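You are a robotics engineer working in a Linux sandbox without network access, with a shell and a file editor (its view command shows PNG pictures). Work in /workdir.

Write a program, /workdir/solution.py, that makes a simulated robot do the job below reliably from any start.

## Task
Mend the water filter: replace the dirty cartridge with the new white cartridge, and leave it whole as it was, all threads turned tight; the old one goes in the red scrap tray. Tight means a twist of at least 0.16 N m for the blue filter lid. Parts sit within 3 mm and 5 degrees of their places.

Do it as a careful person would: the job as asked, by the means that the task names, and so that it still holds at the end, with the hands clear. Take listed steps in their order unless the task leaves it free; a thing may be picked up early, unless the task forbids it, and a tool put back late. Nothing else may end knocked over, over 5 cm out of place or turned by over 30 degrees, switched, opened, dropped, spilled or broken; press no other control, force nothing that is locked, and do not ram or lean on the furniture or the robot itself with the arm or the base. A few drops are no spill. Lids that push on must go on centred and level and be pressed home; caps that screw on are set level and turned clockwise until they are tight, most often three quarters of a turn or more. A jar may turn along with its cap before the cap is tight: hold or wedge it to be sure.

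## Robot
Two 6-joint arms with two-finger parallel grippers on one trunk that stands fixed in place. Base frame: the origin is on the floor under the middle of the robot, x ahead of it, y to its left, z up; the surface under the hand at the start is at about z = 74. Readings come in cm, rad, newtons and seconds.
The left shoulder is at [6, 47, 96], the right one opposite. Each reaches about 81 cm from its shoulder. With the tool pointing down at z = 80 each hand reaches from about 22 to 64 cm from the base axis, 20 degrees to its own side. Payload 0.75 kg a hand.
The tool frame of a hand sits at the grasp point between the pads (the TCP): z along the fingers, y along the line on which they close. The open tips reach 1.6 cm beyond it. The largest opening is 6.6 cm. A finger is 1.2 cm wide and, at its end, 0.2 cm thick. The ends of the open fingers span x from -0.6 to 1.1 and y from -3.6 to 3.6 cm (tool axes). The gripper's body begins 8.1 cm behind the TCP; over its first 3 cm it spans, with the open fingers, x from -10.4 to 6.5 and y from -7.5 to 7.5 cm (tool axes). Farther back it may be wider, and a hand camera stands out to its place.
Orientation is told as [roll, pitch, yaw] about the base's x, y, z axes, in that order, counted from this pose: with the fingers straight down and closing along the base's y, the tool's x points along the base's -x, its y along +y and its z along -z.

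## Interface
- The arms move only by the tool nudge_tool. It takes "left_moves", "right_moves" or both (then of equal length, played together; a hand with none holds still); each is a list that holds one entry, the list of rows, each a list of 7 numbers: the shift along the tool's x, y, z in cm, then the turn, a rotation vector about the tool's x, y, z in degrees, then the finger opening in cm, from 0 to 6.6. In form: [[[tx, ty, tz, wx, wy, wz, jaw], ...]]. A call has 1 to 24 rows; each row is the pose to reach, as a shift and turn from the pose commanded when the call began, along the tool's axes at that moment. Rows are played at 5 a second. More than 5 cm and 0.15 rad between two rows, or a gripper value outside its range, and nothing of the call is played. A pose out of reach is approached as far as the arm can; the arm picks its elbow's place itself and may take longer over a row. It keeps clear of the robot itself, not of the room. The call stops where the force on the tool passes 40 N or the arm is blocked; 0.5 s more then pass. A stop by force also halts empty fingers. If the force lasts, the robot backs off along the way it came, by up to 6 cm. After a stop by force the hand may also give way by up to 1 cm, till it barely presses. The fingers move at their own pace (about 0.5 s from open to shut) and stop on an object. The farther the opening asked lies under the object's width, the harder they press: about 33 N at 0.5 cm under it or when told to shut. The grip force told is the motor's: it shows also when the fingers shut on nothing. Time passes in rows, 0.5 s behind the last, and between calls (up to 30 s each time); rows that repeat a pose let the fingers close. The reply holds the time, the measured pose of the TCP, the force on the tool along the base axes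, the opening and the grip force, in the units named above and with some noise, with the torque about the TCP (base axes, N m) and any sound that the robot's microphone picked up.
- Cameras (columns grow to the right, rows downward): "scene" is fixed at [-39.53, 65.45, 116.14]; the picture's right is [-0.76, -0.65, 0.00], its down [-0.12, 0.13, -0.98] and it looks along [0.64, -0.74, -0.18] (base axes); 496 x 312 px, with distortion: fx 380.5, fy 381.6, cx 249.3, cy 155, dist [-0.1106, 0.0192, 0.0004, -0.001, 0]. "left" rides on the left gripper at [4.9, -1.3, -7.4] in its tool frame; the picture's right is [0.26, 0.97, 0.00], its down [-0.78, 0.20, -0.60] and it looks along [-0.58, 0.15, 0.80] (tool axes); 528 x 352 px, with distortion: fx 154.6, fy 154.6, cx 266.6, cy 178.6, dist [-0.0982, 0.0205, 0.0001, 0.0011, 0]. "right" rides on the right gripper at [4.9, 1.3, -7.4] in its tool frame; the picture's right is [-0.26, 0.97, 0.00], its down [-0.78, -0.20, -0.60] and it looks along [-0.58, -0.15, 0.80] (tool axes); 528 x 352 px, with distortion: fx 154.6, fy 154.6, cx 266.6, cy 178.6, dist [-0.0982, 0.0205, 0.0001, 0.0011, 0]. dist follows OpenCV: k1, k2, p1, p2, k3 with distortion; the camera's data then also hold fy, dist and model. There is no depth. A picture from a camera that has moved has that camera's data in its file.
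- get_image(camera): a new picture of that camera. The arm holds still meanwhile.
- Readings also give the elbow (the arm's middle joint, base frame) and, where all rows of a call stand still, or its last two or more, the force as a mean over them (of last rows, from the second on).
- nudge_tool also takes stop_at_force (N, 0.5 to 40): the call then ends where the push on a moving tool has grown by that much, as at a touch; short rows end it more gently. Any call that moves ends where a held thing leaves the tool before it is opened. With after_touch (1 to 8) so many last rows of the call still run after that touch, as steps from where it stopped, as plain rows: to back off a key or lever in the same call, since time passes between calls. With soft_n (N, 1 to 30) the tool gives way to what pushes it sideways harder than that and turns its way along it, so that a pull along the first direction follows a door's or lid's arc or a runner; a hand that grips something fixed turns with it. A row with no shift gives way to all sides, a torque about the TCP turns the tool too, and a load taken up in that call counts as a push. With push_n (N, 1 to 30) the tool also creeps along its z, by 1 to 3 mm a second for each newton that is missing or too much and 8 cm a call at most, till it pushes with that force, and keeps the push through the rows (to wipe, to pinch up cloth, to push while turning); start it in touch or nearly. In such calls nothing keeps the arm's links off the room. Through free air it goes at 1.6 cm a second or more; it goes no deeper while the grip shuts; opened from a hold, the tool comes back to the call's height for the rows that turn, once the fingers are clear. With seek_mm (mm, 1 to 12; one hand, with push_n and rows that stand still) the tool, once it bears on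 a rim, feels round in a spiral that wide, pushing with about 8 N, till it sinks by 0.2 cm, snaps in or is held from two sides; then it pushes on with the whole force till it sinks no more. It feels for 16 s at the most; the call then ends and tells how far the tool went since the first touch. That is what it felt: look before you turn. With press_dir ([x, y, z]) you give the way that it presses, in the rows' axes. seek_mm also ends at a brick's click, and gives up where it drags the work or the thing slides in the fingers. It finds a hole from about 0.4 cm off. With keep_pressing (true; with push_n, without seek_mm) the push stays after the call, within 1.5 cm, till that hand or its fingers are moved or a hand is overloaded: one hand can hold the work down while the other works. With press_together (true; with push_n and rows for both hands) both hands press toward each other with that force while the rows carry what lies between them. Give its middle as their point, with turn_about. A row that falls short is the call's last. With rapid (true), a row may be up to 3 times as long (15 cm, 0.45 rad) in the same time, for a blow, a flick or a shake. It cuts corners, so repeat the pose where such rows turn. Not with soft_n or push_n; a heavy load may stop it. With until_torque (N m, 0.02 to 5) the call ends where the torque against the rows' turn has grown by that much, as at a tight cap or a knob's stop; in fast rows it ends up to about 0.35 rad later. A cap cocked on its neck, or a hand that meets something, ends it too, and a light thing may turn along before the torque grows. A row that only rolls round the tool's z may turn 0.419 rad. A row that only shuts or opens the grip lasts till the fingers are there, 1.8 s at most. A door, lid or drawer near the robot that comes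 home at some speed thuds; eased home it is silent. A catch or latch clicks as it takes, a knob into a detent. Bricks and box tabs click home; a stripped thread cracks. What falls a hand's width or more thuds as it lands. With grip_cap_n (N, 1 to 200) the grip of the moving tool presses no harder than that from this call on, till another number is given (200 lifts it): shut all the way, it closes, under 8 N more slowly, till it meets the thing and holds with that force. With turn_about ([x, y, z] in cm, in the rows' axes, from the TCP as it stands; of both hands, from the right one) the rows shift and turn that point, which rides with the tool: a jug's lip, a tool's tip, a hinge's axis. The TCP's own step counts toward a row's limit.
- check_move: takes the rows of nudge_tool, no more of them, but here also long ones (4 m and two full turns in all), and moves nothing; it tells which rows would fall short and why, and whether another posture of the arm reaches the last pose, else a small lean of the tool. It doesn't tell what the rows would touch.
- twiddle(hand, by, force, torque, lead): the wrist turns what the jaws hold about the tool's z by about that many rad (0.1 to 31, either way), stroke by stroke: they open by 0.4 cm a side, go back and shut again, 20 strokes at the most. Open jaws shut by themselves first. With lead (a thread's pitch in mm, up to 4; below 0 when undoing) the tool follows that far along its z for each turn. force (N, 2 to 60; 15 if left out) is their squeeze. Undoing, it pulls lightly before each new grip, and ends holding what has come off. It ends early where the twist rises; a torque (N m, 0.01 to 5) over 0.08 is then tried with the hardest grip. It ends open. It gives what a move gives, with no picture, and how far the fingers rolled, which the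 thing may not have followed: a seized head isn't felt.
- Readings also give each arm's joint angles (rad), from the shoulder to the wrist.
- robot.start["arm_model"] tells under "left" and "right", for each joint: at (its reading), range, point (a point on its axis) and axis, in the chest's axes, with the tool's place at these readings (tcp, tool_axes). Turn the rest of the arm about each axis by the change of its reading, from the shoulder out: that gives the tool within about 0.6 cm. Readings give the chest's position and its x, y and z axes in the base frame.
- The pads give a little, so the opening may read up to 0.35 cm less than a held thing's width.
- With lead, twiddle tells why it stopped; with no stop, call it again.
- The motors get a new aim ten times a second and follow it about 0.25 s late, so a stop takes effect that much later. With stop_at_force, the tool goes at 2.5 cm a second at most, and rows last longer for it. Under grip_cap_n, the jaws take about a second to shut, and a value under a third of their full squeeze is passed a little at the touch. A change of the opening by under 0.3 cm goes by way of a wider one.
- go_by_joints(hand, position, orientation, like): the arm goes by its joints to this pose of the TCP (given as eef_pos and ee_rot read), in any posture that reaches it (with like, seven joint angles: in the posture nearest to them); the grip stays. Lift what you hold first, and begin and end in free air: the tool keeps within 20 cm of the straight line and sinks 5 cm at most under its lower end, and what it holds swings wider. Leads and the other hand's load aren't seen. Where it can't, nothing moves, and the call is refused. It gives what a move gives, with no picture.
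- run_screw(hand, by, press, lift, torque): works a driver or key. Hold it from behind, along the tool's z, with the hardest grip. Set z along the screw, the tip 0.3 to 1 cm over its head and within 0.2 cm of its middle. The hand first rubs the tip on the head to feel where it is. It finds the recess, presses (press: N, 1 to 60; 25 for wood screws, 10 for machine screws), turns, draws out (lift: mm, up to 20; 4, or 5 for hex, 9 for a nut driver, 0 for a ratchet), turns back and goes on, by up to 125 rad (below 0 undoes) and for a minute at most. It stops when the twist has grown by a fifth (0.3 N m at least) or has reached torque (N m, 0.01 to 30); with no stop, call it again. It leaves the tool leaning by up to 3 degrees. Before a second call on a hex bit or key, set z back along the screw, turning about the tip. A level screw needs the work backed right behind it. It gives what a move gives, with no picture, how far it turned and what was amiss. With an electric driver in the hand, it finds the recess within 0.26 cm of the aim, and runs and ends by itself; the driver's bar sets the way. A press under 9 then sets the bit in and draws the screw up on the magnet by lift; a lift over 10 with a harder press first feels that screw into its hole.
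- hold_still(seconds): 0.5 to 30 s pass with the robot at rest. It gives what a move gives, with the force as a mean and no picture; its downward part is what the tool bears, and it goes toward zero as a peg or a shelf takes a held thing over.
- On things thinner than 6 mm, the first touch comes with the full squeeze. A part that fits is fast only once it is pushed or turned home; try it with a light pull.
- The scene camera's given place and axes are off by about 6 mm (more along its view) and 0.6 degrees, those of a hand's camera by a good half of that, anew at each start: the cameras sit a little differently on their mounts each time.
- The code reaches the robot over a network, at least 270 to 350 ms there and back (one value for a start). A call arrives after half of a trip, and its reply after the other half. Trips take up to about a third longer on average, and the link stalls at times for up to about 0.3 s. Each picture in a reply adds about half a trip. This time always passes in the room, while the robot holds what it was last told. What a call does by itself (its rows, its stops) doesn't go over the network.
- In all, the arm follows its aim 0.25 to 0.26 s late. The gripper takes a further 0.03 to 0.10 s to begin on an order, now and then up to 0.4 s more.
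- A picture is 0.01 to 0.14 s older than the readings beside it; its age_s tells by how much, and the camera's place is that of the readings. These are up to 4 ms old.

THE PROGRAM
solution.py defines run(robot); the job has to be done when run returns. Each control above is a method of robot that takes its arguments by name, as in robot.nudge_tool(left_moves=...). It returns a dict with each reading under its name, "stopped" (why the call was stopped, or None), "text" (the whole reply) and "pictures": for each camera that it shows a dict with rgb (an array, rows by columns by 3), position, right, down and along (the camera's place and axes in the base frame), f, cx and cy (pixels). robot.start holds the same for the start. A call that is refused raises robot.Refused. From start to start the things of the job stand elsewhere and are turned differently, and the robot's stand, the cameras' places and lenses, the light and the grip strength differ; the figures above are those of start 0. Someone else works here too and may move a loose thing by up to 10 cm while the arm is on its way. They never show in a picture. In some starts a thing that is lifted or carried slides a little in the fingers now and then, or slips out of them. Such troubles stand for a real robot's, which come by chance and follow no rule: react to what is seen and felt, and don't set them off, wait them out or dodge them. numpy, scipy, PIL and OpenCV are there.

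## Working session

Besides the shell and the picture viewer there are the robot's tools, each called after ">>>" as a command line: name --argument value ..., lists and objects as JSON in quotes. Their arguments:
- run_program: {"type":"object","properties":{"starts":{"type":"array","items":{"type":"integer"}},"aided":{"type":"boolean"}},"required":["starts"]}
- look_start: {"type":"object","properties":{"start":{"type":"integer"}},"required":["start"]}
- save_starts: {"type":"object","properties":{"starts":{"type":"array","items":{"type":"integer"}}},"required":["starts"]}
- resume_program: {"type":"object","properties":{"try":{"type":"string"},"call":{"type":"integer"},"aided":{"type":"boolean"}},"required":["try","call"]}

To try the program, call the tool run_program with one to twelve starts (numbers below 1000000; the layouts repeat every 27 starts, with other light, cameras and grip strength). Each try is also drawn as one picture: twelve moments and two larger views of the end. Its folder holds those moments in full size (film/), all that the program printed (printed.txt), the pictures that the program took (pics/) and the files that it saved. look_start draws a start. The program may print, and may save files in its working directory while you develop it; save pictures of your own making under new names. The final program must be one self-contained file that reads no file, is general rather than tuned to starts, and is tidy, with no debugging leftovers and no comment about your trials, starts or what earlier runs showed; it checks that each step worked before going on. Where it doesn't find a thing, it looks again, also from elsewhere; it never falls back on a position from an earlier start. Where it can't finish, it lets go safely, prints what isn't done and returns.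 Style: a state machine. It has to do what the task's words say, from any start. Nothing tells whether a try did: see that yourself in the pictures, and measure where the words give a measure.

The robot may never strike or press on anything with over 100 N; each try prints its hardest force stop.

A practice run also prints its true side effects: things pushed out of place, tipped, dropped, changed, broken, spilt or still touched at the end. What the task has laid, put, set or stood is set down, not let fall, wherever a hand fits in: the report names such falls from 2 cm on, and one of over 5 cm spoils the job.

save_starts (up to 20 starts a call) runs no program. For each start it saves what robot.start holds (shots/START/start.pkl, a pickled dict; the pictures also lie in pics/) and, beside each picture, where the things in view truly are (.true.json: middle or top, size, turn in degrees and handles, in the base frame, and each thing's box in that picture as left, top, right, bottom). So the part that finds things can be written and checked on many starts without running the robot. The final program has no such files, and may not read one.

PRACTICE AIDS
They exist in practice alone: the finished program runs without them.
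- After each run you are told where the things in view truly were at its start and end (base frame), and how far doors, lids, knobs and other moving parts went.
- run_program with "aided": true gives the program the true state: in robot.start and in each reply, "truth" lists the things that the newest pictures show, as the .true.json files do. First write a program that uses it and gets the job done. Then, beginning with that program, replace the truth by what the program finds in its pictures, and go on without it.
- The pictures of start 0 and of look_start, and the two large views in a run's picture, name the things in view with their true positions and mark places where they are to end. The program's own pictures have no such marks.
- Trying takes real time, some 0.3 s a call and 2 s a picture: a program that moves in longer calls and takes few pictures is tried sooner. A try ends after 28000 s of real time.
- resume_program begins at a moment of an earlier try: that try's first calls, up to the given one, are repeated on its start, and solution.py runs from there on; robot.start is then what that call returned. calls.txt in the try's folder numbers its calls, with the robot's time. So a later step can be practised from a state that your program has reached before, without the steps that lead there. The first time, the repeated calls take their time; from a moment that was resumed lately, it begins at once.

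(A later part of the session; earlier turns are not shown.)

>>> run_program --starts '[135,136,137,138,139,140,141,142,143,144,145,146]'

```text
start 135: the program ran to its end; ended at 570 s after 345 calls; force stops 0; side effects: none; picture: runs/045_start135/film.png
truly, at the start (base frame, cm): water filter housing middle [47.5, -15.0, 80.5], turned -78.0 degrees; white cartridge middle [50.7, 1.0, 80.1], turned -59.0 degrees; blue filter lid middle [47.5, -15.0, 89.7], turned -78.0 degrees; dirty cartridge middle [47.5, -15.0, 83.7], turned -78.0 degrees; scrap tray top [39.0, -37.0, 74.4], turned -90.0 degrees; cap holder middle [30.0, -3.0, 75.1], turned -90.0 degrees; red scrap tray middle [39.0, -37.0, 75.5], turned -90.0 degrees; brown pizza box lid flap middle [40.5, 21.2, 74.1], turned to 0.0 degrees (shut 90.0, open 0.0); brown pizza box right lid wing middle [29.2, 32.7, 74.1], turned to 0.0 degrees (shut 90.0, open 0.0); brown pizza box lid middle [40.5, 33.0, 74.1], turned to 0.0 degrees (shut 90.0, open 0.0)
truly, at the end (base frame, cm): water filter housing middle [47.5, -15.0, 80.5], turned -78.0 degrees; white cartridge middle [47.5, -14.9, 83.7], turned -66.0 degrees; blue filter lid middle [47.5, -15.0, 89.7], turned -76.0 degrees; dirty cartridge middle [39.1, -37.0, 80.5], turned -70.0 degrees; scrap tray top [39.0, -37.0, 74.4], turned -90.0 degrees; red scrap tray middle [39.0, -37.0, 75.5], turned -90.0 degrees; brown pizza box right lid wing middle [29.2, 32.7, 74.1], turned to 0.0 degrees (shut 90.0, open 0.0); brown pizza box lid middle [40.5, 33.0, 74.1], turned to 0.0 degrees (shut 90.0, open 0.0); brown pizza box back wall middle [40.5, 45.3, 74.1], turned to -0.0 degrees (shut 90.0, open 0.0); brown pizza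 box lid flap middle [40.5, 21.2, 74.1], turned to 0.0 degrees (shut 90.0, open 0.0); brown pizza box left lid wing middle [51.8, 32.7, 74.1], turned to 0.0 degrees (shut 90.0, open 0.0); brown pizza box left back ear middle [52.8, 45.4, 74.1], turned to 0.0 degrees (shut 90.0, open 0.0); brown pizza box middle [40.5, 58.2, 74.1], turned 180.0 degrees; leaflet middle [73.2, -44.0, 87.3], turned -86.0 degrees
truly, parts that move: brown pizza box lid flap turns from 90 (shut) to 0 (open) degrees: 0 at the start, 0 to 0 on the way, 0 at the end; brown pizza box right lid wing turns from 90 (shut) to 0 (open) degrees: 0 at the start, 0 to 0 on the way, 0 at the end; brown pizza box lid turns from 90 (shut) to 0 (open) degrees: 0 at the start, 0 to 0 on the way, 0 at the end; brown pizza box left lid wing turns from 90 (shut) to 0 (open) degrees: 0 at the start, 0 to 0 on the way, 0 at the end; brown pizza box back wall turns from 90 (shut) to 0 (open) degrees: -0 at the start, -0 to -0 on the way, -0 at the end; brown pizza box right back ear turns from 90 (shut) to 0 (open) degrees: 0 at the start, 0 to 0 on the way, 0 at the end; brown pizza box left back ear turns from 90 (shut) to 0 (open) degrees: 0 at the start, 0 to 0 on the way, 0 at the end; brown pizza box left side turns from 90 (shut) to 0 (open) degrees: 0 at the start, 0 to 0 on the way, 0 at the end
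survey
unscrew
park_lid
park_cap
scrap_old
insert_new
refit_cap
set_lid
tighten
  the lid bears a twist of 0.74 N m
put_back
withdraw

start 136: the program ran to its end; ended at 620 s after 367 calls; force stops 0; side effects: none; picture: runs/045_start136/film.png
truly, at the start (base frame, cm): water filter housing middle [46.2, -13.2, 80.5], turned -119.0 degrees; white cartridge middle [49.3, 3.9, 80.1], turned -66.0 degrees; blue filter lid middle [46.2, -13.2, 89.7], turned -119.0 degrees; dirty cartridge middle [46.2, -13.2, 83.7], turned -119.0 degrees; scrap tray top [39.0, -32.0, 74.4], turned -90.0 degrees; cap holder middle [30.0, 2.0, 75.1], turned -90.0 degrees; red scrap tray middle [39.0, -32.0, 75.5], turned -90.0 degrees; brown pizza box lid flap middle [40.5, 26.2, 74.1], turned to 0.0 degrees (shut 90.0, open 0.0)
truly, at the end (base frame, cm): water filter housing middle [46.0, -13.2, 80.5], turned -117.0 degrees; white cartridge middle [46.0, -13.2, 83.7], turned -74.0 degrees; blue filter lid middle [46.0, -13.2, 89.7], turned -130.0 degrees; dirty cartridge middle [39.0, -32.0, 80.5], turned -135.0 degrees; scrap tray top [39.0, -32.0, 74.4], turned -90.0 degrees; red scrap tray middle [39.0, -32.0, 75.5], turned -90.0 degrees; brown pizza box right lid wing middle [29.2, 37.7, 74.1], turned to 0.0 degrees (shut 90.0, open 0.0); brown pizza box lid middle [40.5, 38.0, 74.1], turned to 0.0 degrees (shut 90.0, open 0.0); brown pizza box lid flap middle [40.5, 26.2, 74.1], turned to 0.0 degrees (shut 90.0, open 0.0); brown pizza box back wall middle [40.5, 50.3, 74.1], turned to -0.0 degrees (shut 90.0, open 0.0); brown pizza box left lid wing middle [51.8, 37.7, 74.1], turned to 0.0 degrees (shut 90.0, open 0.0); brown pizza box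 middle [40.5, 63.2, 74.1], turned 180.0 degrees; leaflet middle [70.2, -39.0, 87.3], turned -88.0 degrees
truly, parts that move: brown pizza box lid flap turns from 90 (shut) to 0 (open) degrees: 0 at the start, 0 to 0 on the way, 0 at the end; brown pizza box lid turns from 90 (shut) to 0 (open) degrees: 0 at the start, 0 to 0 on the way, 0 at the end; brown pizza box right lid wing turns from 90 (shut) to 0 (open) degrees: 0 at the start, 0 to 0 on the way, 0 at the end; brown pizza box left lid wing turns from 90 (shut) to 0 (open) degrees: 0 at the start, 0 to 0 on the way, 0 at the end; brown pizza box back wall turns from 90 (shut) to 0 (open) degrees: -0 at the start, -0 to -0 on the way, -0 at the end; brown pizza box left back ear turns from 90 (shut) to 0 (open) degrees: 0 at the start, 0 to 0 on the way, 0 at the end; brown pizza box right back ear turns from 90 (shut) to 0 (open) degrees: 0 at the start, 0 to 0 on the way, 0 at the end; brown pizza box right side turns from 90 (shut) to 0 (open) degrees: 0 at the start, 0 to 0 on the way, 0 at the end
survey
unscrew
park_lid
park_cap
scrap_old
insert_new
refit_cap
set_lid
tighten
  the lid bears a twist of 0.41 N m
put_back
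withdraw

start 137: the program ran to its end; ended at 642 s after 385 calls; force stops 0; side effects: none; picture: runs/045_start137/film.png
truly, at the start (base frame, cm): water filter housing middle [47.2, -14.0, 80.5], turned -118.0 degrees; white cartridge middle [57.6, 5.9, 80.1], turned 77.0 degrees; blue filter lid middle [47.2, -14.0, 89.7], turned -118.0 degrees; dirty cartridge middle [47.2, -14.0, 83.7], turned -118.0 degrees; scrap tray top [39.0, -32.0, 74.4], turned -90.0 degrees; cap holder middle [30.0, 2.0, 75.1], turned -90.0 degrees; brown pizza box lid flap middle [40.5, 26.2, 74.1], turned to 0.0 degrees (shut 90.0, open 0.0); red scrap tray middle [39.0, -32.0, 75.5], turned -90.0 degrees
truly, at the end (base frame, cm): water filter housing middle [47.0, -13.3, 80.5], turned -122.0 degrees; white cartridge middle [47.0, -13.3, 83.7], turned 39.0 degrees; blue filter lid middle [47.0, -13.3, 89.7], turned -121.0 degrees; dirty cartridge middle [38.8, -32.0, 80.5], turned -113.0 degrees; scrap tray top [39.0, -32.0, 74.4], turned -90.0 degrees; red scrap tray middle [39.0, -32.0, 75.5], turned -90.0 degrees; brown pizza box right lid wing middle [29.2, 37.7, 74.1], turned to 0.0 degrees (shut 90.0, open 0.0); brown pizza box lid middle [40.5, 38.0, 74.1], turned to 0.0 degrees (shut 90.0, open 0.0); brown pizza box lid flap middle [40.5, 26.2, 74.1], turned to 0.0 degrees (shut 90.0, open 0.0); brown pizza box back wall middle [40.5, 50.3, 74.1], turned to -0.0 degrees (shut 90.0, open 0.0); brown pizza box left lid wing middle [51.8, 37.7, 74.1], turned to 0.0 degrees (shut 90.0, open 0.0); brown pizza box left back ear middle [52.8, 50.4, 74.1], turned to 0.0 degrees (shut 90.0, open 0.0); leaflet middle [67.9, -39.0, 87.3], turned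 -90.0 degrees; brown pizza box middle [40.5, 63.2, 74.1], turned 180.0 degrees; brown pizza box left side middle [52.8, 63.2, 74.1], turned to 0.0 degrees (shut 90.0, open 0.0)
truly, parts that move: brown pizza box lid flap turns from 90 (shut) to 0 (open) degrees: 0 at the start, 0 to 0 on the way, 0 at the end; brown pizza box lid turns from 90 (shut) to 0 (open) degrees: 0 at the start, 0 to 0 on the way, 0 at the end; brown pizza box right lid wing turns from 90 (shut) to 0 (open) degrees: 0 at the start, 0 to 0 on the way, 0 at the end; brown pizza box left lid wing turns from 90 (shut) to 0 (open) degrees: 0 at the start, 0 to 0 on the way, 0 at the end; brown pizza box back wall turns from 90 (shut) to 0 (open) degrees: -0 at the start, -0 to -0 on the way, -0 at the end; brown pizza box left back ear turns from 90 (shut) to 0 (open) degrees: 0 at the start, 0 to 0 on the way, 0 at the end; brown pizza box left side turns from 90 (shut) to 0 (open) degrees: 0 at the start, 0 to 0 on the way, 0 at the end; brown pizza box right back ear turns from 90 (shut) to 0 (open) degrees: 0 at the start, 0 to 0 on the way, 0 at the end
survey
unscrew
park_lid
park_cap
scrap_old
insert_new
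refit_cap
set_lid
tighten
  the lid bears a twist of 0.41 N m
put_back
withdraw

start 138: the program ran to its end; ended at 573 s after 334 calls; force stops 0; side effects: none; picture: runs/045_start138/film.png
truly, at the start (base frame, cm): water filter housing middle [31.3, -19.4, 80.5], turned -99.0 degrees; white cartridge middle [37.4, 2.9, 80.1], turned 154.0 degrees; blue filter lid middle [31.3, -19.4, 89.7], turned -99.0 degrees; dirty cartridge middle [31.3, -19.4, 83.7], turned -99.0 degrees; scrap tray top [39.0, -37.0, 74.4], turned -90.0 degrees; cap holder middle [30.0, -3.0, 75.1], turned -90.0 degrees; red scrap tray middle [39.0, -37.0, 75.5], turned -90.0 degrees; brown pizza box lid flap middle [40.5, 21.2, 74.1], turned to 0.0 degrees (shut 90.0, open 0.0); leaflet middle [66.4, -44.8, 87.3], turned -93.0 degrees; brown pizza box right lid wing middle [29.2, 32.7, 74.1], turned to 0.0 degrees (shut 90.0, open 0.0)
truly, at the end (base frame, cm): water filter housing middle [31.3, -19.2, 80.5], turned -100.0 degrees; white cartridge middle [31.3, -19.1, 83.7], turned 142.0 degrees; blue filter lid middle [31.3, -19.2, 89.7], turned -100.0 degrees; dirty cartridge middle [38.9, -37.0, 80.5], turned -129.0 degrees; scrap tray top [39.0, -37.0, 74.4], turned -90.0 degrees; red scrap tray middle [39.0, -37.0, 75.5], turned -90.0 degrees; brown pizza box right lid wing middle [29.2, 32.7, 74.1], turned to 0.0 degrees (shut 90.0, open 0.0); brown pizza box lid middle [40.5, 33.0, 74.1], turned to 0.0 degrees (shut 90.0, open 0.0); brown pizza box back wall middle [40.5, 45.3, 74.1], turned to -0.0 degrees (shut 90.0, open 0.0); brown pizza box lid flap middle [40.5, 21.2, 74.1], turned to 0.0 degrees (shut 90.0, open 0.0); brown pizza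 box left lid wing middle [51.8, 32.7, 74.1], turned to 0.0 degrees (shut 90.0, open 0.0); brown pizza box middle [40.5, 58.2, 74.1], turned 180.0 degrees; leaflet middle [66.4, -44.8, 87.3], turned -93.0 degrees
truly, parts that move: brown pizza box lid flap turns from 90 (shut) to 0 (open) degrees: 0 at the start, 0 to 0 on the way, 0 at the end; brown pizza box right lid wing turns from 90 (shut) to 0 (open) degrees: 0 at the start, 0 to 0 on the way, 0 at the end; brown pizza box lid turns from 90 (shut) to 0 (open) degrees: 0 at the start, 0 to 0 on the way, 0 at the end; brown pizza box left lid wing turns from 90 (shut) to 0 (open) degrees: 0 at the start, 0 to 0 on the way, 0 at the end; brown pizza box back wall turns from 90 (shut) to 0 (open) degrees: -0 at the start, -0 to -0 on the way, -0 at the end; brown pizza box right back ear turns from 90 (shut) to 0 (open) degrees: 0 at the start, 0 to 0 on the way, 0 at the end; brown pizza box left back ear turns from 90 (shut) to 0 (open) degrees: 0 at the start, 0 to 0 on the way, 0 at the end; brown pizza box right side turns from 90 (shut) to 0 (open) degrees: 0 at the start, 0 to 0 on the way, 0 at the end
survey
unscrew
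park_lid
park_cap
scrap_old
insert_new
refit_cap
set_lid
tighten
  the lid bears a twist of 0.40 N m
put_back
withdraw

start 139: the program ran to its end; ended at 636 s after 397 calls; force stops 0; side effects: none; picture: runs/045_start139/film.png
truly, at the start (base frame, cm): water filter housing middle [50.2, -18.8, 80.5], turned -111.0 degrees; white cartridge middle [55.7, 5.6, 80.1], turned -85.0 degrees; blue filter lid middle [50.2, -18.8, 89.7], turned -111.0 degrees; dirty cartridge middle [50.2, -18.8, 83.7], turned -111.0 degrees; scrap tray top [44.0, -37.0, 74.4], turned -90.0 degrees; cap holder middle [35.0, -3.0, 75.1], turned -90.0 degrees; brown pizza box lid flap middle [45.5, 21.2, 74.1], turned to 0.0 degrees (shut 90.0, open 0.0); brown pizza box right lid wing middle [34.2, 32.7, 74.1], turned to 0.0 degrees (shut 90.0, open 0.0); red scrap tray middle [44.0, -37.0, 75.5], turned -90.0 degrees
truly, at the end (base frame, cm): water filter housing middle [49.9, -18.0, 80.5], turned -116.0 degrees; white cartridge middle [50.0, -18.0, 83.7], turned -107.0 degrees; blue filter lid middle [49.9, -18.0, 89.7], turned -116.0 degrees; dirty cartridge middle [43.9, -36.8, 80.5], turned -128.0 degrees; scrap tray top [44.0, -37.0, 74.4], turned -90.0 degrees; brown pizza box right lid wing middle [34.2, 32.7, 74.1], turned to 0.0 degrees (shut 90.0, open 0.0); red scrap tray middle [44.0, -37.0, 75.5], turned -90.0 degrees; brown pizza box right back ear middle [33.2, 45.4, 74.1], turned to 0.0 degrees (shut 90.0, open 0.0); brown pizza box lid middle [45.5, 33.1, 74.1], turned to 0.0 degrees (shut 90.0, open 0.0); brown pizza box back wall middle [45.5, 45.4, 74.1], turned to -0.0 degrees (shut 90.0, open 0.0); brown pizza box right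 side middle [33.2, 58.2, 74.1], turned to 0.0 degrees (shut 90.0, open 0.0); brown pizza box lid flap middle [45.5, 21.2, 74.1], turned to 0.0 degrees (shut 90.0, open 0.0); brown pizza box middle [45.5, 58.2, 74.1], turned -180.0 degrees; brown pizza box left lid wing middle [56.8, 32.7, 74.1], turned to 0.0 degrees (shut 90.0, open 0.0); brown pizza box left back ear middle [57.8, 45.4, 74.1], turned to 0.0 degrees (shut 90.0, open 0.0); brown pizza box left side middle [57.8, 58.2, 74.1], turned to 0.0 degrees (shut 90.0, open 0.0)
truly, parts that move: brown pizza box lid flap turns from 90 (shut) to 0 (open) degrees: 0 at the start, 0 to 0 on the way, 0 at the end; brown pizza box right lid wing turns from 90 (shut) to 0 (open) degrees: 0 at the start, 0 to 0 on the way, 0 at the end; brown pizza box lid turns from 90 (shut) to 0 (open) degrees: 0 at the start, 0 to 0 on the way, 0 at the end; brown pizza box left lid wing turns from 90 (shut) to 0 (open) degrees: 0 at the start, 0 to 0 on the way, 0 at the end; brown pizza box back wall turns from 90 (shut) to 0 (open) degrees: -0 at the start, -0 to -0 on the way, -0 at the end; brown pizza box right back ear turns from 90 (shut) to 0 (open) degrees: 0 at the start, 0 to 0 on the way, 0 at the end; brown pizza box left back ear turns from 90 (shut) to 0 (open) degrees: 0 at the start, 0 to 0 on the way, 0 at the end; brown pizza box right side turns from 90 (shut) to 0 (open) degrees: 0 at the start, 0 to 0 on the way, 0 at the end
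survey
unscrew
park_lid
park_cap
scrap_old
insert_new
refit_cap
set_lid
tighten
  the lid bears a twist of 0.55 N m
put_back
withdraw

start 140: the program ran to its end; ended at 646 s after 370 calls; force stops 0; side effects: none; picture: runs/045_start140/film.png
truly, at the start (base frame, cm): water filter housing middle [46.5, -18.7, 80.5], turned -102.0 degrees; white cartridge middle [46.2, 12.1, 80.1], turned -51.0 degrees; blue filter lid middle [46.5, -18.7, 89.7], turned -102.0 degrees; dirty cartridge middle [46.5, -18.7, 83.7], turned -102.0 degrees; scrap tray top [39.0, -37.0, 74.4], turned -90.0 degrees; cap holder middle [30.0, -3.0, 75.1], turned -90.0 degrees; brown pizza box lid flap middle [40.5, 21.2, 74.1], turned to 0.0 degrees (shut 90.0, open 0.0); red scrap tray middle [39.0, -37.0, 75.5], turned -90.0 degrees; brown pizza box right lid wing middle [29.2, 32.7, 74.1], turned to 0.0 degrees (shut 90.0, open 0.0)
truly, at the end (base frame, cm): water filter housing middle [46.7, -18.5, 80.5], turned -102.0 degrees; white cartridge middle [46.7, -18.5, 83.7], turned -80.0 degrees; yellow centring cap middle [46.7, -18.5, 90.1], turned -102.0 degrees; blue filter lid middle [46.7, -18.5, 89.7], turned -101.0 degrees; dirty cartridge middle [39.1, -37.0, 80.5], turned -101.0 degrees; red scrap tray middle [39.0, -37.0, 75.5], turned -90.0 degrees; brown pizza box right lid wing middle [29.2, 32.7, 74.1], turned to 0.0 degrees (shut 90.0, open 0.0); brown pizza box lid middle [40.5, 33.0, 74.1], turned to 0.0 degrees (shut 90.0, open 0.0); brown pizza box right back ear middle [28.2, 45.4, 74.1], turned to 0.0 degrees (shut 90.0, open 0.0); brown pizza box back wall middle [40.5, 45.3, 74.1], turned to -0.0 degrees (shut 90.0, open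 0.0); brown pizza box lid flap middle [40.5, 21.2, 74.1], turned to 0.0 degrees (shut 90.0, open 0.0); brown pizza box left lid wing middle [51.8, 32.7, 74.1], turned to 0.0 degrees (shut 90.0, open 0.0); brown pizza box left back ear middle [52.8, 45.4, 74.1], turned to 0.0 degrees (shut 90.0, open 0.0); brown pizza box right side middle [28.2, 58.2, 74.1], turned to 0.0 degrees (shut 90.0, open 0.0); brown pizza box middle [40.5, 58.2, 74.1], turned 180.0 degrees; brown pizza box left side middle [52.8, 58.2, 74.1], turned to 0.0 degrees (shut 90.0, open 0.0)
truly, parts that move: brown pizza box lid flap turns from 90 (shut) to 0 (open) degrees: 0 at the start, 0 to 0 on the way, 0 at the end; brown pizza box right lid wing turns from 90 (shut) to 0 (open) degrees: 0 at the start, 0 to 0 on the way, 0 at the end; brown pizza box lid turns from 90 (shut) to 0 (open) degrees: 0 at the start, 0 to 0 on the way, 0 at the end; brown pizza box left lid wing turns from 90 (shut) to 0 (open) degrees: 0 at the start, 0 to 0 on the way, 0 at the end; brown pizza box back wall turns from 90 (shut) to 0 (open) degrees: -0 at the start, -0 to -0 on the way, -0 at the end; brown pizza box right back ear turns from 90 (shut) to 0 (open) degrees: 0 at the start, 0 to 0 on the way, 0 at the end; brown pizza box left back ear turns from 90 (shut) to 0 (open) degrees: 0 at the start, 0 to 0 on the way, 0 at the end; brown pizza box right side turns from 90 (shut) to 0 (open) degrees: 0 at the start, 0 to 0 on the way, 0 at the end
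survey
unscrew
park_lid
park_cap
scrap_old
insert_new
refit_cap
set_lid
tighten
  the lid bears a twist of 0.71 N m
put_back
withdraw

start 141: the program ran to its end; ended at 633 s after 391 calls; force stops 0; side effects: none; picture: runs/045_start141/film.png
truly, at the start (base frame, cm): water filter housing middle [37.1, -12.3, 80.5], turned -66.0 degrees; white cartridge middle [57.4, 9.9, 80.1], turned -120.0 degrees; blue filter lid middle [37.1, -12.3, 89.7], turned -66.0 degrees; dirty cartridge middle [37.1, -12.3, 83.7], turned -66.0 degrees; scrap tray top [44.0, -32.0, 74.4], turned -90.0 degrees; cap holder middle [35.0, 2.0, 75.1], turned -90.0 degrees; red scrap tray middle [44.0, -32.0, 75.5], turned -90.0 degrees; leaflet middle [72.0, -39.5, 87.3], turned -87.0 degrees; brown pizza box lid flap middle [45.5, 26.2, 74.1], turned to 0.0 degrees (shut 90.0, open 0.0)
truly, at the end (base frame, cm): water filter housing middle [37.1, -12.3, 80.5], turned -66.0 degrees; white cartridge middle [37.0, -12.2, 83.7], turned -128.0 degrees; blue filter lid middle [37.1, -12.3, 89.7], turned -67.0 degrees; dirty cartridge middle [44.0, -31.9, 80.5], turned -93.0 degrees; scrap tray top [44.0, -32.0, 74.4], turned -90.0 degrees; brown pizza box right lid wing middle [34.2, 37.7, 74.1], turned to 0.0 degrees (shut 90.0, open 0.0); red scrap tray middle [44.0, -32.0, 75.5], turned -90.0 degrees; brown pizza box lid middle [45.5, 38.0, 74.1], turned to 0.0 degrees (shut 90.0, open 0.0); brown pizza box right back ear middle [33.2, 50.4, 74.1], turned to 0.0 degrees (shut 90.0, open 0.0); brown pizza box lid flap middle [45.5, 26.2, 74.1], turned to 0.0 degrees (shut 90.0, open 0.0); brown pizza box back wall middle [45.5, 50.3, 74.1], turned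 to -0.0 degrees (shut 90.0, open 0.0); brown pizza box left lid wing middle [56.8, 37.7, 74.1], turned to 0.0 degrees (shut 90.0, open 0.0); brown pizza box right side middle [33.2, 63.2, 74.1], turned to 0.0 degrees (shut 90.0, open 0.0); brown pizza box left back ear middle [57.8, 50.4, 74.1], turned to 0.0 degrees (shut 90.0, open 0.0); brown pizza box middle [45.5, 63.2, 74.1], turned 180.0 degrees; leaflet middle [72.0, -39.5, 87.3], turned -87.0 degrees
truly, parts that move: brown pizza box lid flap turns from 90 (shut) to 0 (open) degrees: 0 at the start, 0 to 0 on the way, 0 at the end; brown pizza box right lid wing turns from 90 (shut) to 0 (open) degrees: 0 at the start, 0 to 0 on the way, 0 at the end; brown pizza box lid turns from 90 (shut) to 0 (open) degrees: 0 at the start, 0 to 0 on the way, 0 at the end; brown pizza box left lid wing turns from 90 (shut) to 0 (open) degrees: 0 at the start, 0 to 0 on the way, 0 at the end; brown pizza box back wall turns from 90 (shut) to 0 (open) degrees: -0 at the start, -0 to -0 on the way, -0 at the end; brown pizza box left back ear turns from 90 (shut) to 0 (open) degrees: 0 at the start, 0 to 0 on the way, 0 at the end; brown pizza box right back ear turns from 90 (shut) to 0 (open) degrees: 0 at the start, 0 to 0 on the way, 0 at the end; brown pizza box right side turns from 90 (shut) to 0 (open) degrees: 0 at the start, 0 to 0 on the way, 0 at the end
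survey
unscrew
park_lid
park_cap
scrap_old
insert_new
refit_cap
set_lid
tighten
  the lid bears a twist of 0.59 N m
put_back
withdraw

start 142: the program ran to its end; ended at 746 s after 444 calls; force stops 0; side effects: none; picture: runs/045_start142/film.png
truly, at the start (base frame, cm): water filter housing middle [48.3, -12.0, 80.5], turned -97.0 degrees; white cartridge middle [58.2, 6.7, 80.1], turned -96.0 degrees; blue filter lid middle [48.3, -12.0, 89.7], turned -97.0 degrees; dirty cartridge middle [48.3, -12.0, 83.7], turned -97.0 degrees; scrap tray top [54.0, -32.0, 74.4], turned -90.0 degrees; cap holder middle [45.0, 2.0, 75.1], turned -90.0 degrees
truly, at the end (base frame, cm): water filter housing middle [47.8, -11.6, 80.5], turned -100.0 degrees; white cartridge middle [47.9, -11.5, 83.7], turned -111.0 degrees; yellow centring cap middle [47.9, -11.5, 90.1], turned -72.0 degrees; blue filter lid middle [47.8, -11.6, 89.7], turned -100.0 degrees; dirty cartridge middle [53.9, -32.1, 80.5], turned -120.0 degrees; scrap tray top [54.0, -32.0, 74.4], turned -90.0 degrees; brown pizza box right lid wing middle [44.2, 37.7, 74.1], turned to 0.0 degrees (shut 90.0, open 0.0); brown pizza box right back ear middle [43.2, 50.4, 74.1], turned to 0.0 degrees (shut 90.0, open 0.0); red scrap tray middle [54.0, -32.0, 75.5], turned -90.0 degrees; brown pizza box lid middle [55.5, 38.1, 74.1], turned to 0.0 degrees (shut 90.0, open 0.0); brown pizza box back wall middle [55.5, 50.4, 74.1], turned to -0.0 degrees (shut 90.0, open 0.0); brown pizza box lid flap middle [55.5, 26.2, 74.1], turned to 0.0 degrees (shut 90.0, open 0.0); brown pizza box right side middle [43.2, 63.2, 74.1], turned to 0.0 degrees (shut 90.0, open 0.0)
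truly, parts that move: brown pizza box lid flap turns from 90 (shut) to 0 (open) degrees: 0 at the start, 0 to 0 on the way, 0 at the end; brown pizza box right lid wing turns from 90 (shut) to 0 (open) degrees: 0 at the start, 0 to 0 on the way, 0 at the end; brown pizza box lid turns from 90 (shut) to 0 (open) degrees: 0 at the start, 0 to 0 on the way, 0 at the end; brown pizza box left lid wing turns from 90 (shut) to 0 (open) degrees: 0 at the start, 0 to 0 on the way, 0 at the end; brown pizza box right back ear turns from 90 (shut) to 0 (open) degrees: 0 at the start, 0 to 0 on the way, 0 at the end; brown pizza box back wall turns from 90 (shut) to 0 (open) degrees: -0 at the start, -0 to -0 on the way, -0 at the end; brown pizza box right side turns from 90 (shut) to 0 (open) degrees: 0 at the start, 0 to 0 on the way, 0 at the end
survey
unscrew
park_lid
park_cap
scrap_old
insert_new
refit_cap
set_lid
tighten
  the lid bears a twist of 0.37 N m
put_back
withdraw

start 143: the program ran to its end; ended at 592 s after 364 calls; force stops 0; side effects: none; picture: runs/045_start143/film.png
truly, at the start (base frame, cm): water filter housing middle [39.2, -18.1, 80.5], turned -113.0 degrees; white cartridge middle [49.7, 1.8, 80.1], turned -162.0 degrees; blue filter lid middle [39.2, -18.1, 89.7], turned -113.0 degrees; dirty cartridge middle [39.2, -18.1, 83.7], turned -113.0 degrees; scrap tray top [44.0, -37.0, 74.4], turned -90.0 degrees; cap holder middle [35.0, -3.0, 75.1], turned -90.0 degrees; brown pizza box lid flap middle [45.5, 21.2, 74.1], turned to 0.0 degrees (shut 90.0, open 0.0); red scrap tray middle [44.0, -37.0, 75.5], turned -90.0 degrees; brown pizza box right lid wing middle [34.2, 32.7, 74.1], turned to 0.0 degrees (shut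 90.0, open 0.0)
truly, at the end (base frame, cm): water filter housing middle [39.2, -18.2, 80.5], turned -113.0 degrees; white cartridge middle [39.2, -18.1, 83.7], turned -171.0 degrees; blue filter lid middle [39.2, -18.2, 89.7], turned -115.0 degrees; dirty cartridge middle [44.2, -37.0, 80.5], turned -140.0 degrees; scrap tray top [44.0, -37.0, 74.4], turned -90.0 degrees; brown pizza box right lid wing middle [34.2, 32.7, 74.1], turned to 0.0 degrees (shut 90.0, open 0.0); red scrap tray middle [44.0, -37.0, 75.5], turned -90.0 degrees; brown pizza box right back ear middle [33.2, 45.4, 74.1], turned to 0.0 degrees (shut 90.0, open 0.0); brown pizza box lid middle [45.5, 33.1, 74.1], turned to 0.0 degrees (shut 90.0, open 0.0); brown pizza box back wall middle [45.5, 45.4, 74.1], turned to -0.0 degrees (shut 90.0, open 0.0); brown pizza box right side middle [33.2, 58.2, 74.1], turned to 0.0 degrees (shut 90.0, open 0.0); brown pizza box lid flap middle [45.5, 21.2, 74.1], turned to 0.0 degrees (shut 90.0, open 0.0); brown pizza box middle [45.5, 58.2, 74.1], turned -180.0 degrees; brown pizza box left lid wing middle [56.8, 32.7, 74.1], turned to 0.0 degrees (shut 90.0, open 0.0); brown pizza box left back ear middle [57.8, 45.4, 74.1], turned to 0.0 degrees (shut 90.0, open 0.0); brown pizza box left side middle [57.8, 58.2, 74.1], turned to 0.0 degrees (shut 90.0, open 0.0)
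truly, parts that move: brown pizza box lid flap turns from 90 (shut) to 0 (open) degrees: 0 at the start, 0 to 0 on the way, 0 at the end; brown pizza box right lid wing turns from 90 (shut) to 0 (open) degrees: 0 at the start, 0 to 0 on the way, 0 at the end; brown pizza box lid turns from 90 (shut) to 0 (open) degrees: 0 at the start, 0 to 0 on the way, 0 at the end; brown pizza box left lid wing turns from 90 (shut) to 0 (open) degrees: 0 at the start, 0 to 0 on the way, 0 at the end; brown pizza box back wall turns from 90 (shut) to 0 (open) degrees: -0 at the start, -0 to -0 on the way, -0 at the end; brown pizza box right back ear turns from 90 (shut) to 0 (open) degrees: 0 at the start, 0 to 0 on the way, 0 at the end; brown pizza box left back ear turns from 90 (shut) to 0 (open) degrees: 0 at the start, 0 to 0 on the way, 0 at the end; brown pizza box right side turns from 90 (shut) to 0 (open) degrees: 0 at the start, 0 to 0 on the way, 0 at the end
survey
unscrew
park_lid
park_cap
scrap_old
insert_new
refit_cap
set_lid
tighten
  the lid bears a twist of 0.51 N m
put_back
withdraw

start 144: the program ran to its end; ended at 628 s after 373 calls; force stops 0; side effects: none; picture: runs/045_start144/film.png
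truly, at the start (base frame, cm): water filter housing middle [37.7, -18.8, 80.5], turned -72.0 degrees; white cartridge middle [54.2, 13.6, 80.1], turned -83.0 degrees; blue filter lid middle [37.7, -18.8, 89.7], turned -72.0 degrees; dirty cartridge middle [37.7, -18.8, 83.7], turned -72.0 degrees; scrap tray top [44.0, -37.0, 74.4], turned -90.0 degrees; cap holder middle [35.0, -3.0, 75.1], turned -90.0 degrees; brown pizza box lid flap middle [45.5, 21.2, 74.1], turned to 0.0 degrees (shut 90.0, open 0.0); red scrap tray middle [44.0, -37.0, 75.5], turned -90.0 degrees; brown pizza box right lid wing middle [34.2, 32.7, 74.1], turned to 0.0 degrees (shut 90.0, open 0.0)
truly, at the end (base frame, cm): water filter housing middle [37.9, -18.5, 80.5], turned -72.0 degrees; white cartridge middle [37.9, -18.5, 83.7], turned -105.0 degrees; yellow centring cap middle [37.8, -18.6, 90.1], turned -62.0 degrees; blue filter lid middle [37.9, -18.5, 89.7], turned -64.0 degrees; dirty cartridge middle [43.9, -36.8, 80.5], turned -100.0 degrees; scrap tray top [44.0, -37.0, 74.4], turned -90.0 degrees; red scrap tray middle [44.0, -37.0, 75.5], turned -90.0 degrees; brown pizza box right lid wing middle [34.2, 32.7, 74.1], turned to 0.0 degrees (shut 90.0, open 0.0); brown pizza box right back ear middle [33.2, 45.4, 74.1], turned to 0.0 degrees (shut 90.0, open 0.0); brown pizza box lid middle [45.5, 33.0, 74.1], turned to 0.0 degrees (shut 90.0, open 0.0); brown pizza box back wall middle [45.5, 45.3, 74.1], turned to -0.0 degrees (shut 90.0, open 0.0); brown pizza box right side middle [33.2, 58.2, 74.1], turned to 0.0 degrees (shut 90.0, open 0.0); brown pizza box lid flap middle [45.5, 21.2, 74.1], turned to 0.0 degrees (shut 90.0, open 0.0); brown pizza box middle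 [45.5, 58.2, 74.1], turned 180.0 degrees; brown pizza box left lid wing middle [56.8, 32.7, 74.1], turned to 0.0 degrees (shut 90.0, open 0.0); brown pizza box left back ear middle [57.8, 45.4, 74.1], turned to 0.0 degrees (shut 90.0, open 0.0)
truly, parts that move: brown pizza box lid flap turns from 90 (shut) to 0 (open) degrees: 0 at the start, 0 to 0 on the way, 0 at the end; brown pizza box right lid wing turns from 90 (shut) to 0 (open) degrees: 0 at the start, 0 to 0 on the way, 0 at the end; brown pizza box lid turns from 90 (shut) to 0 (open) degrees: 0 at the start, 0 to 0 on the way, 0 at the end; brown pizza box left lid wing turns from 90 (shut) to 0 (open) degrees: 0 at the start, 0 to 0 on the way, 0 at the end; brown pizza box back wall turns from 90 (shut) to 0 (open) degrees: -0 at the start, -0 to -0 on the way, -0 at the end; brown pizza box right back ear turns from 90 (shut) to 0 (open) degrees: 0 at the start, 0 to 0 on the way, 0 at the end; brown pizza box left back ear turns from 90 (shut) to 0 (open) degrees: 0 at the start, 0 to 0 on the way, 0 at the end; brown pizza box left side turns from 90 (shut) to 0 (open) degrees: 0 at the start, 0 to 0 on the way, 0 at the end
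survey
unscrew
park_lid
park_cap
scrap_old
insert_new
refit_cap
set_lid
tighten
  the lid bears a twist of 0.38 N m
put_back
withdraw

start 145: the program ran to its end; ended at 655 s after 396 calls; force stops 0; side effects: none; picture: runs/045_start145/film.png
truly, at the start (base frame, cm): water filter housing middle [49.7, -13.4, 80.5], turned -88.0 degrees; white cartridge middle [41.1, 8.9, 80.1], turned -174.0 degrees; blue filter lid middle [49.7, -13.4, 89.7], turned -88.0 degrees; dirty cartridge middle [49.7, -13.4, 83.7], turned -88.0 degrees; scrap tray top [44.0, -32.0, 74.4], turned -90.0 degrees; cap holder middle [35.0, 2.0, 75.1], turned -90.0 degrees; red scrap tray middle [44.0, -32.0, 75.5], turned -90.0 degrees; brown pizza box lid flap middle [45.5, 26.2, 74.1], turned to 0.0 degrees (shut 90.0, open 0.0); leaflet middle [75.7, -39.6, 87.3], turned -78.0 degrees
truly, at the end (base frame, cm): water filter housing middle [49.6, -13.2, 80.5], turned -87.0 degrees; white cartridge middle [49.6, -13.2, 83.7], turned 164.0 degrees; blue filter lid middle [49.6, -13.2, 89.7], turned -86.0 degrees; dirty cartridge middle [43.8, -32.0, 80.5], turned -106.0 degrees; scrap tray top [44.0, -32.0, 74.4], turned -90.0 degrees; brown pizza box right lid wing middle [34.2, 37.7, 74.1], turned to 0.0 degrees (shut 90.0, open 0.0); red scrap tray middle [44.0, -32.0, 75.5], turned -90.0 degrees; brown pizza box lid middle [45.5, 38.0, 74.1], turned to 0.0 degrees (shut 90.0, open 0.0); brown pizza box right back ear middle [33.2, 50.4, 74.1], turned to 0.0 degrees (shut 90.0, open 0.0); brown pizza box back wall middle [45.5, 50.3, 74.1], turned to -0.0 degrees (shut 90.0, open 0.0); brown pizza box lid flap middle [45.5, 26.2, 74.1], turned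 to 0.0 degrees (shut 90.0, open 0.0); brown pizza box left lid wing middle [56.8, 37.7, 74.1], turned to 0.0 degrees (shut 90.0, open 0.0); brown pizza box right side middle [33.2, 63.2, 74.1], turned to 0.0 degrees (shut 90.0, open 0.0); brown pizza box left back ear middle [57.8, 50.4, 74.1], turned to 0.0 degrees (shut 90.0, open 0.0); brown pizza box middle [45.5, 63.2, 74.1], turned 180.0 degrees
truly, parts that move: brown pizza box lid flap turns from 90 (shut) to 0 (open) degrees: 0 at the start, 0 to 0 on the way, 0 at the end; brown pizza box right lid wing turns from 90 (shut) to 0 (open) degrees: 0 at the start, 0 to 0 on the way, 0 at the end; brown pizza box lid turns from 90 (shut) to 0 (open) degrees: 0 at the start, 0 to 0 on the way, 0 at the end; brown pizza box left lid wing turns from 90 (shut) to 0 (open) degrees: 0 at the start, 0 to 0 on the way, 0 at the end; brown pizza box back wall turns from 90 (shut) to 0 (open) degrees: -0 at the start, -0 to -0 on the way, -0 at the end; brown pizza box left back ear turns from 90 (shut) to 0 (open) degrees: 0 at the start, 0 to 0 on the way, 0 at the end; brown pizza box right back ear turns from 90 (shut) to 0 (open) degrees: 0 at the start, 0 to 0 on the way, 0 at the end; brown pizza box right side turns from 90 (shut) to 0 (open) degrees: 0 at the start, 0 to 0 on the way, 0 at the end
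survey
unscrew
park_lid
park_cap
scrap_old
insert_new
refit_cap
set_lid
tighten
  the lid bears a twist of 0.53 N m
put_back
withdraw

start 146: the program ran to its end; ended at 574 s after 338 calls; force stops 0; side effects: none; picture: runs/045_start146/film.png
truly, at the start (base frame, cm): water filter housing middle [42.9, -9.7, 80.5], turned -81.0 degrees; white cartridge middle [47.8, 4.6, 80.1], turned -99.0 degrees; blue filter lid middle [42.9, -9.7, 89.7], turned -81.0 degrees; dirty cartridge middle [42.9, -9.7, 83.7], turned -81.0 degrees; scrap tray top [39.0, -32.0, 74.4], turned -90.0 degrees; cap holder middle [30.0, 2.0, 75.1], turned -90.0 degrees; brown pizza box lid flap middle [40.5, 26.2, 74.1], turned to 0.0 degrees (shut 90.0, open 0.0); red scrap tray middle [39.0, -32.0, 75.5], turned -90.0 degrees
truly, at the end (base frame, cm): water filter housing middle [43.0, -9.5, 80.5], turned -81.0 degrees; white cartridge middle [43.1, -9.5, 83.7], turned -104.0 degrees; blue filter lid middle [43.0, -9.5, 89.7], turned -81.0 degrees; dirty cartridge middle [39.1, -32.2, 80.5], turned -84.0 degrees; scrap tray top [39.0, -32.0, 74.4], turned -90.0 degrees; red scrap tray middle [39.0, -32.0, 75.5], turned -90.0 degrees; brown pizza box right lid wing middle [29.2, 37.7, 74.1], turned to 0.0 degrees (shut 90.0, open 0.0); brown pizza box lid middle [40.5, 38.0, 74.1], turned to 0.0 degrees (shut 90.0, open 0.0); brown pizza box lid flap middle [40.5, 26.2, 74.1], turned to 0.0 degrees (shut 90.0, open 0.0); brown pizza box back wall middle [40.5, 50.3, 74.1], turned to -0.0 degrees (shut 90.0, open 0.0); brown pizza box left lid wing middle [51.8, 37.7, 74.1], turned to 0.0 degrees (shut 90.0, open 0.0); leaflet middle [62.9, -39.1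, 87.3], turned -89.0 degrees; brown pizza box left back ear middle [52.8, 50.4, 74.1], turned to 0.0 degrees (shut 90.0, open 0.0); brown pizza box right side middle [28.2, 63.2, 74.1], turned to 0.0 degrees (shut 90.0, open 0.0); brown pizza box middle [40.5, 63.2, 74.1], turned 180.0 degrees; brown pizza box left side middle [52.8, 63.2, 74.1], turned to 0.0 degrees (shut 90.0, open 0.0)
truly, parts that move: brown pizza box lid flap turns from 90 (shut) to 0 (open) degrees: 0 at the start, 0 to 0 on the way, 0 at the end; brown pizza box lid turns from 90 (shut) to 0 (open) degrees: 0 at the start, 0 to 0 on the way, 0 at the end; brown pizza box right lid wing turns from 90 (shut) to 0 (open) degrees: 0 at the start, 0 to 0 on the way, 0 at the end; brown pizza box left lid wing turns from 90 (shut) to 0 (open) degrees: 0 at the start, 0 to 0 on the way, 0 at the end; brown pizza box back wall turns from 90 (shut) to 0 (open) degrees: -0 at the start, -0 to -0 on the way, -0 at the end; brown pizza box left back ear turns from 90 (shut) to 0 (open) degrees: 0 at the start, 0 to 0 on the way, 0 at the end; brown pizza box right side turns from 90 (shut) to 0 (open) degrees: 0 at the start, 0 to 0 on the way, 0 at the end; brown pizza box left side turns from 90 (shut) to 0 (open) degrees: 0 at the start, 0 to 0 on the way, 0 at the end
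survey
unscrew
park_lid
park_cap
scrap_old
insert_new
refit_cap
set_lid
tighten
  the lid bears a twist of 0.43 N m
put_back
withdraw
```

```bash
cd /workdir; cmp solution.py old/solution_045.py && echo same; ls runs/045_start135/film | tr '\n' ' '; python3 - <<'E'
import glob,cv2,numpy as np
ends=[];caps=[]
for s in range(135,147):
    r=f'runs/045_start{s}'
    f=cv2.imread(r+'/film.png')[400:600,960:1280];im=cv2.resize(f,(480,300),interpolation=cv2.INTER_CUBIC)
    cv2.putText(im,str(s),(400,25),0,.8,(0,255,255),2);ends.append(im)
    best=None
    for p in sorted(glob.glob(r+'/pics/*_right.png')):
        im=cv2.imread(p);b,g,rr=cv2.split(im.astype(float)+4)
        m=cv2.erode(np.uint8((b/g<.45)&(g/rr>.68)&(rr>50)),np.ones((3,3)))
        if m[40:200,180:350].sum()>1100: best=im,p
    im=cv2.resize(best[0][0:225,84:444],(480,300));cv2.putText(im,f'{s} {best[1][-13:-10]}',(5,25),0,.8,(0,255,255),2);caps.append(im)
for n,ims in ('a',ends),('b',caps): cv2.imwrite(f'view/{n}.png',np.vstack([np.hstack(ims[i:i+4]) for i in range(0,12,4)]))
E
```

```text
same
00_0s.png 01_25s.png 02_61s.png 03_91s.png 04_126s.png 05_161s.png 06_190s.png 07_239s.png 08_297s.png 09_368s.png 10_460s.png 11_570s.png Traceback (most recent call last):
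  File "<stdin>", line 12, in <module>
TypeError: 'NoneType' object is not subscriptable
```

View /workdir/view/a.png

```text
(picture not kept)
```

View /workdir/view/b.png

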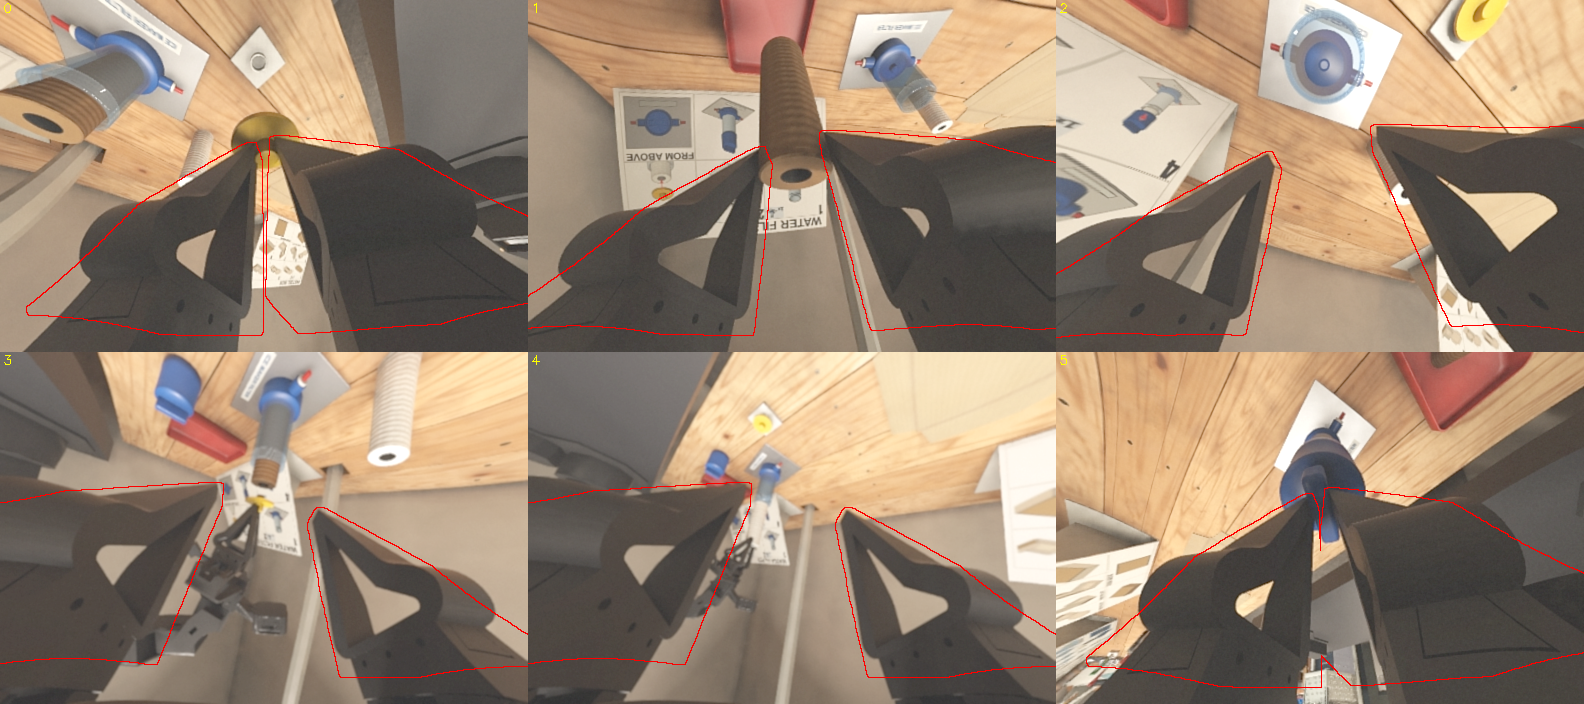

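```bash
cd /workdir; python3 - <<'E'
import glob,cv2,numpy as np
ends=[];caps=[]
for s in range(135,147):
    r=f'runs/045_start{s}'
    f=cv2.imread(r+'/film.png')[400:600,960:1280];im=cv2.resize(f,(448,280),interpolation=cv2.INTER_CUBIC)
    cv2.putText(im,str(s),(5,25),0,.8,(0,255,255),2);ends.append(im)
    ps=sorted(glob.glob(r+'/pics/*_right.png'));n=[]
    for p in ps:
        b,g,rr=cv2.split(cv2.GaussianBlur(cv2.imread(p),(0,0),1).astype(float)+4)
        n.append(int(cv2.erode(np.uint8((b/g<.52)&(g/rr>.62)&(rr>50)),np.ones((3,3)))[0:200,120:400].sum()))
    k=max(i for i in range(len(ps)) if n[i]>250)
    im=cv2.resize(cv2.imread(ps[k])[0:225,84:444],(448,280));cv2.putText(im,f'{s} {k+1}/{len(ps)}',(5,25),0,.8,(0,255,255),2);caps.append(im)
for n,ims in ('end045',ends),('cap045',caps): cv2.imwrite(f'view/{n}.png',np.vstack([np.hstack(ims[i:i+4]) for i in range(0,12,4)]))
E
```

```text
(no output)
```

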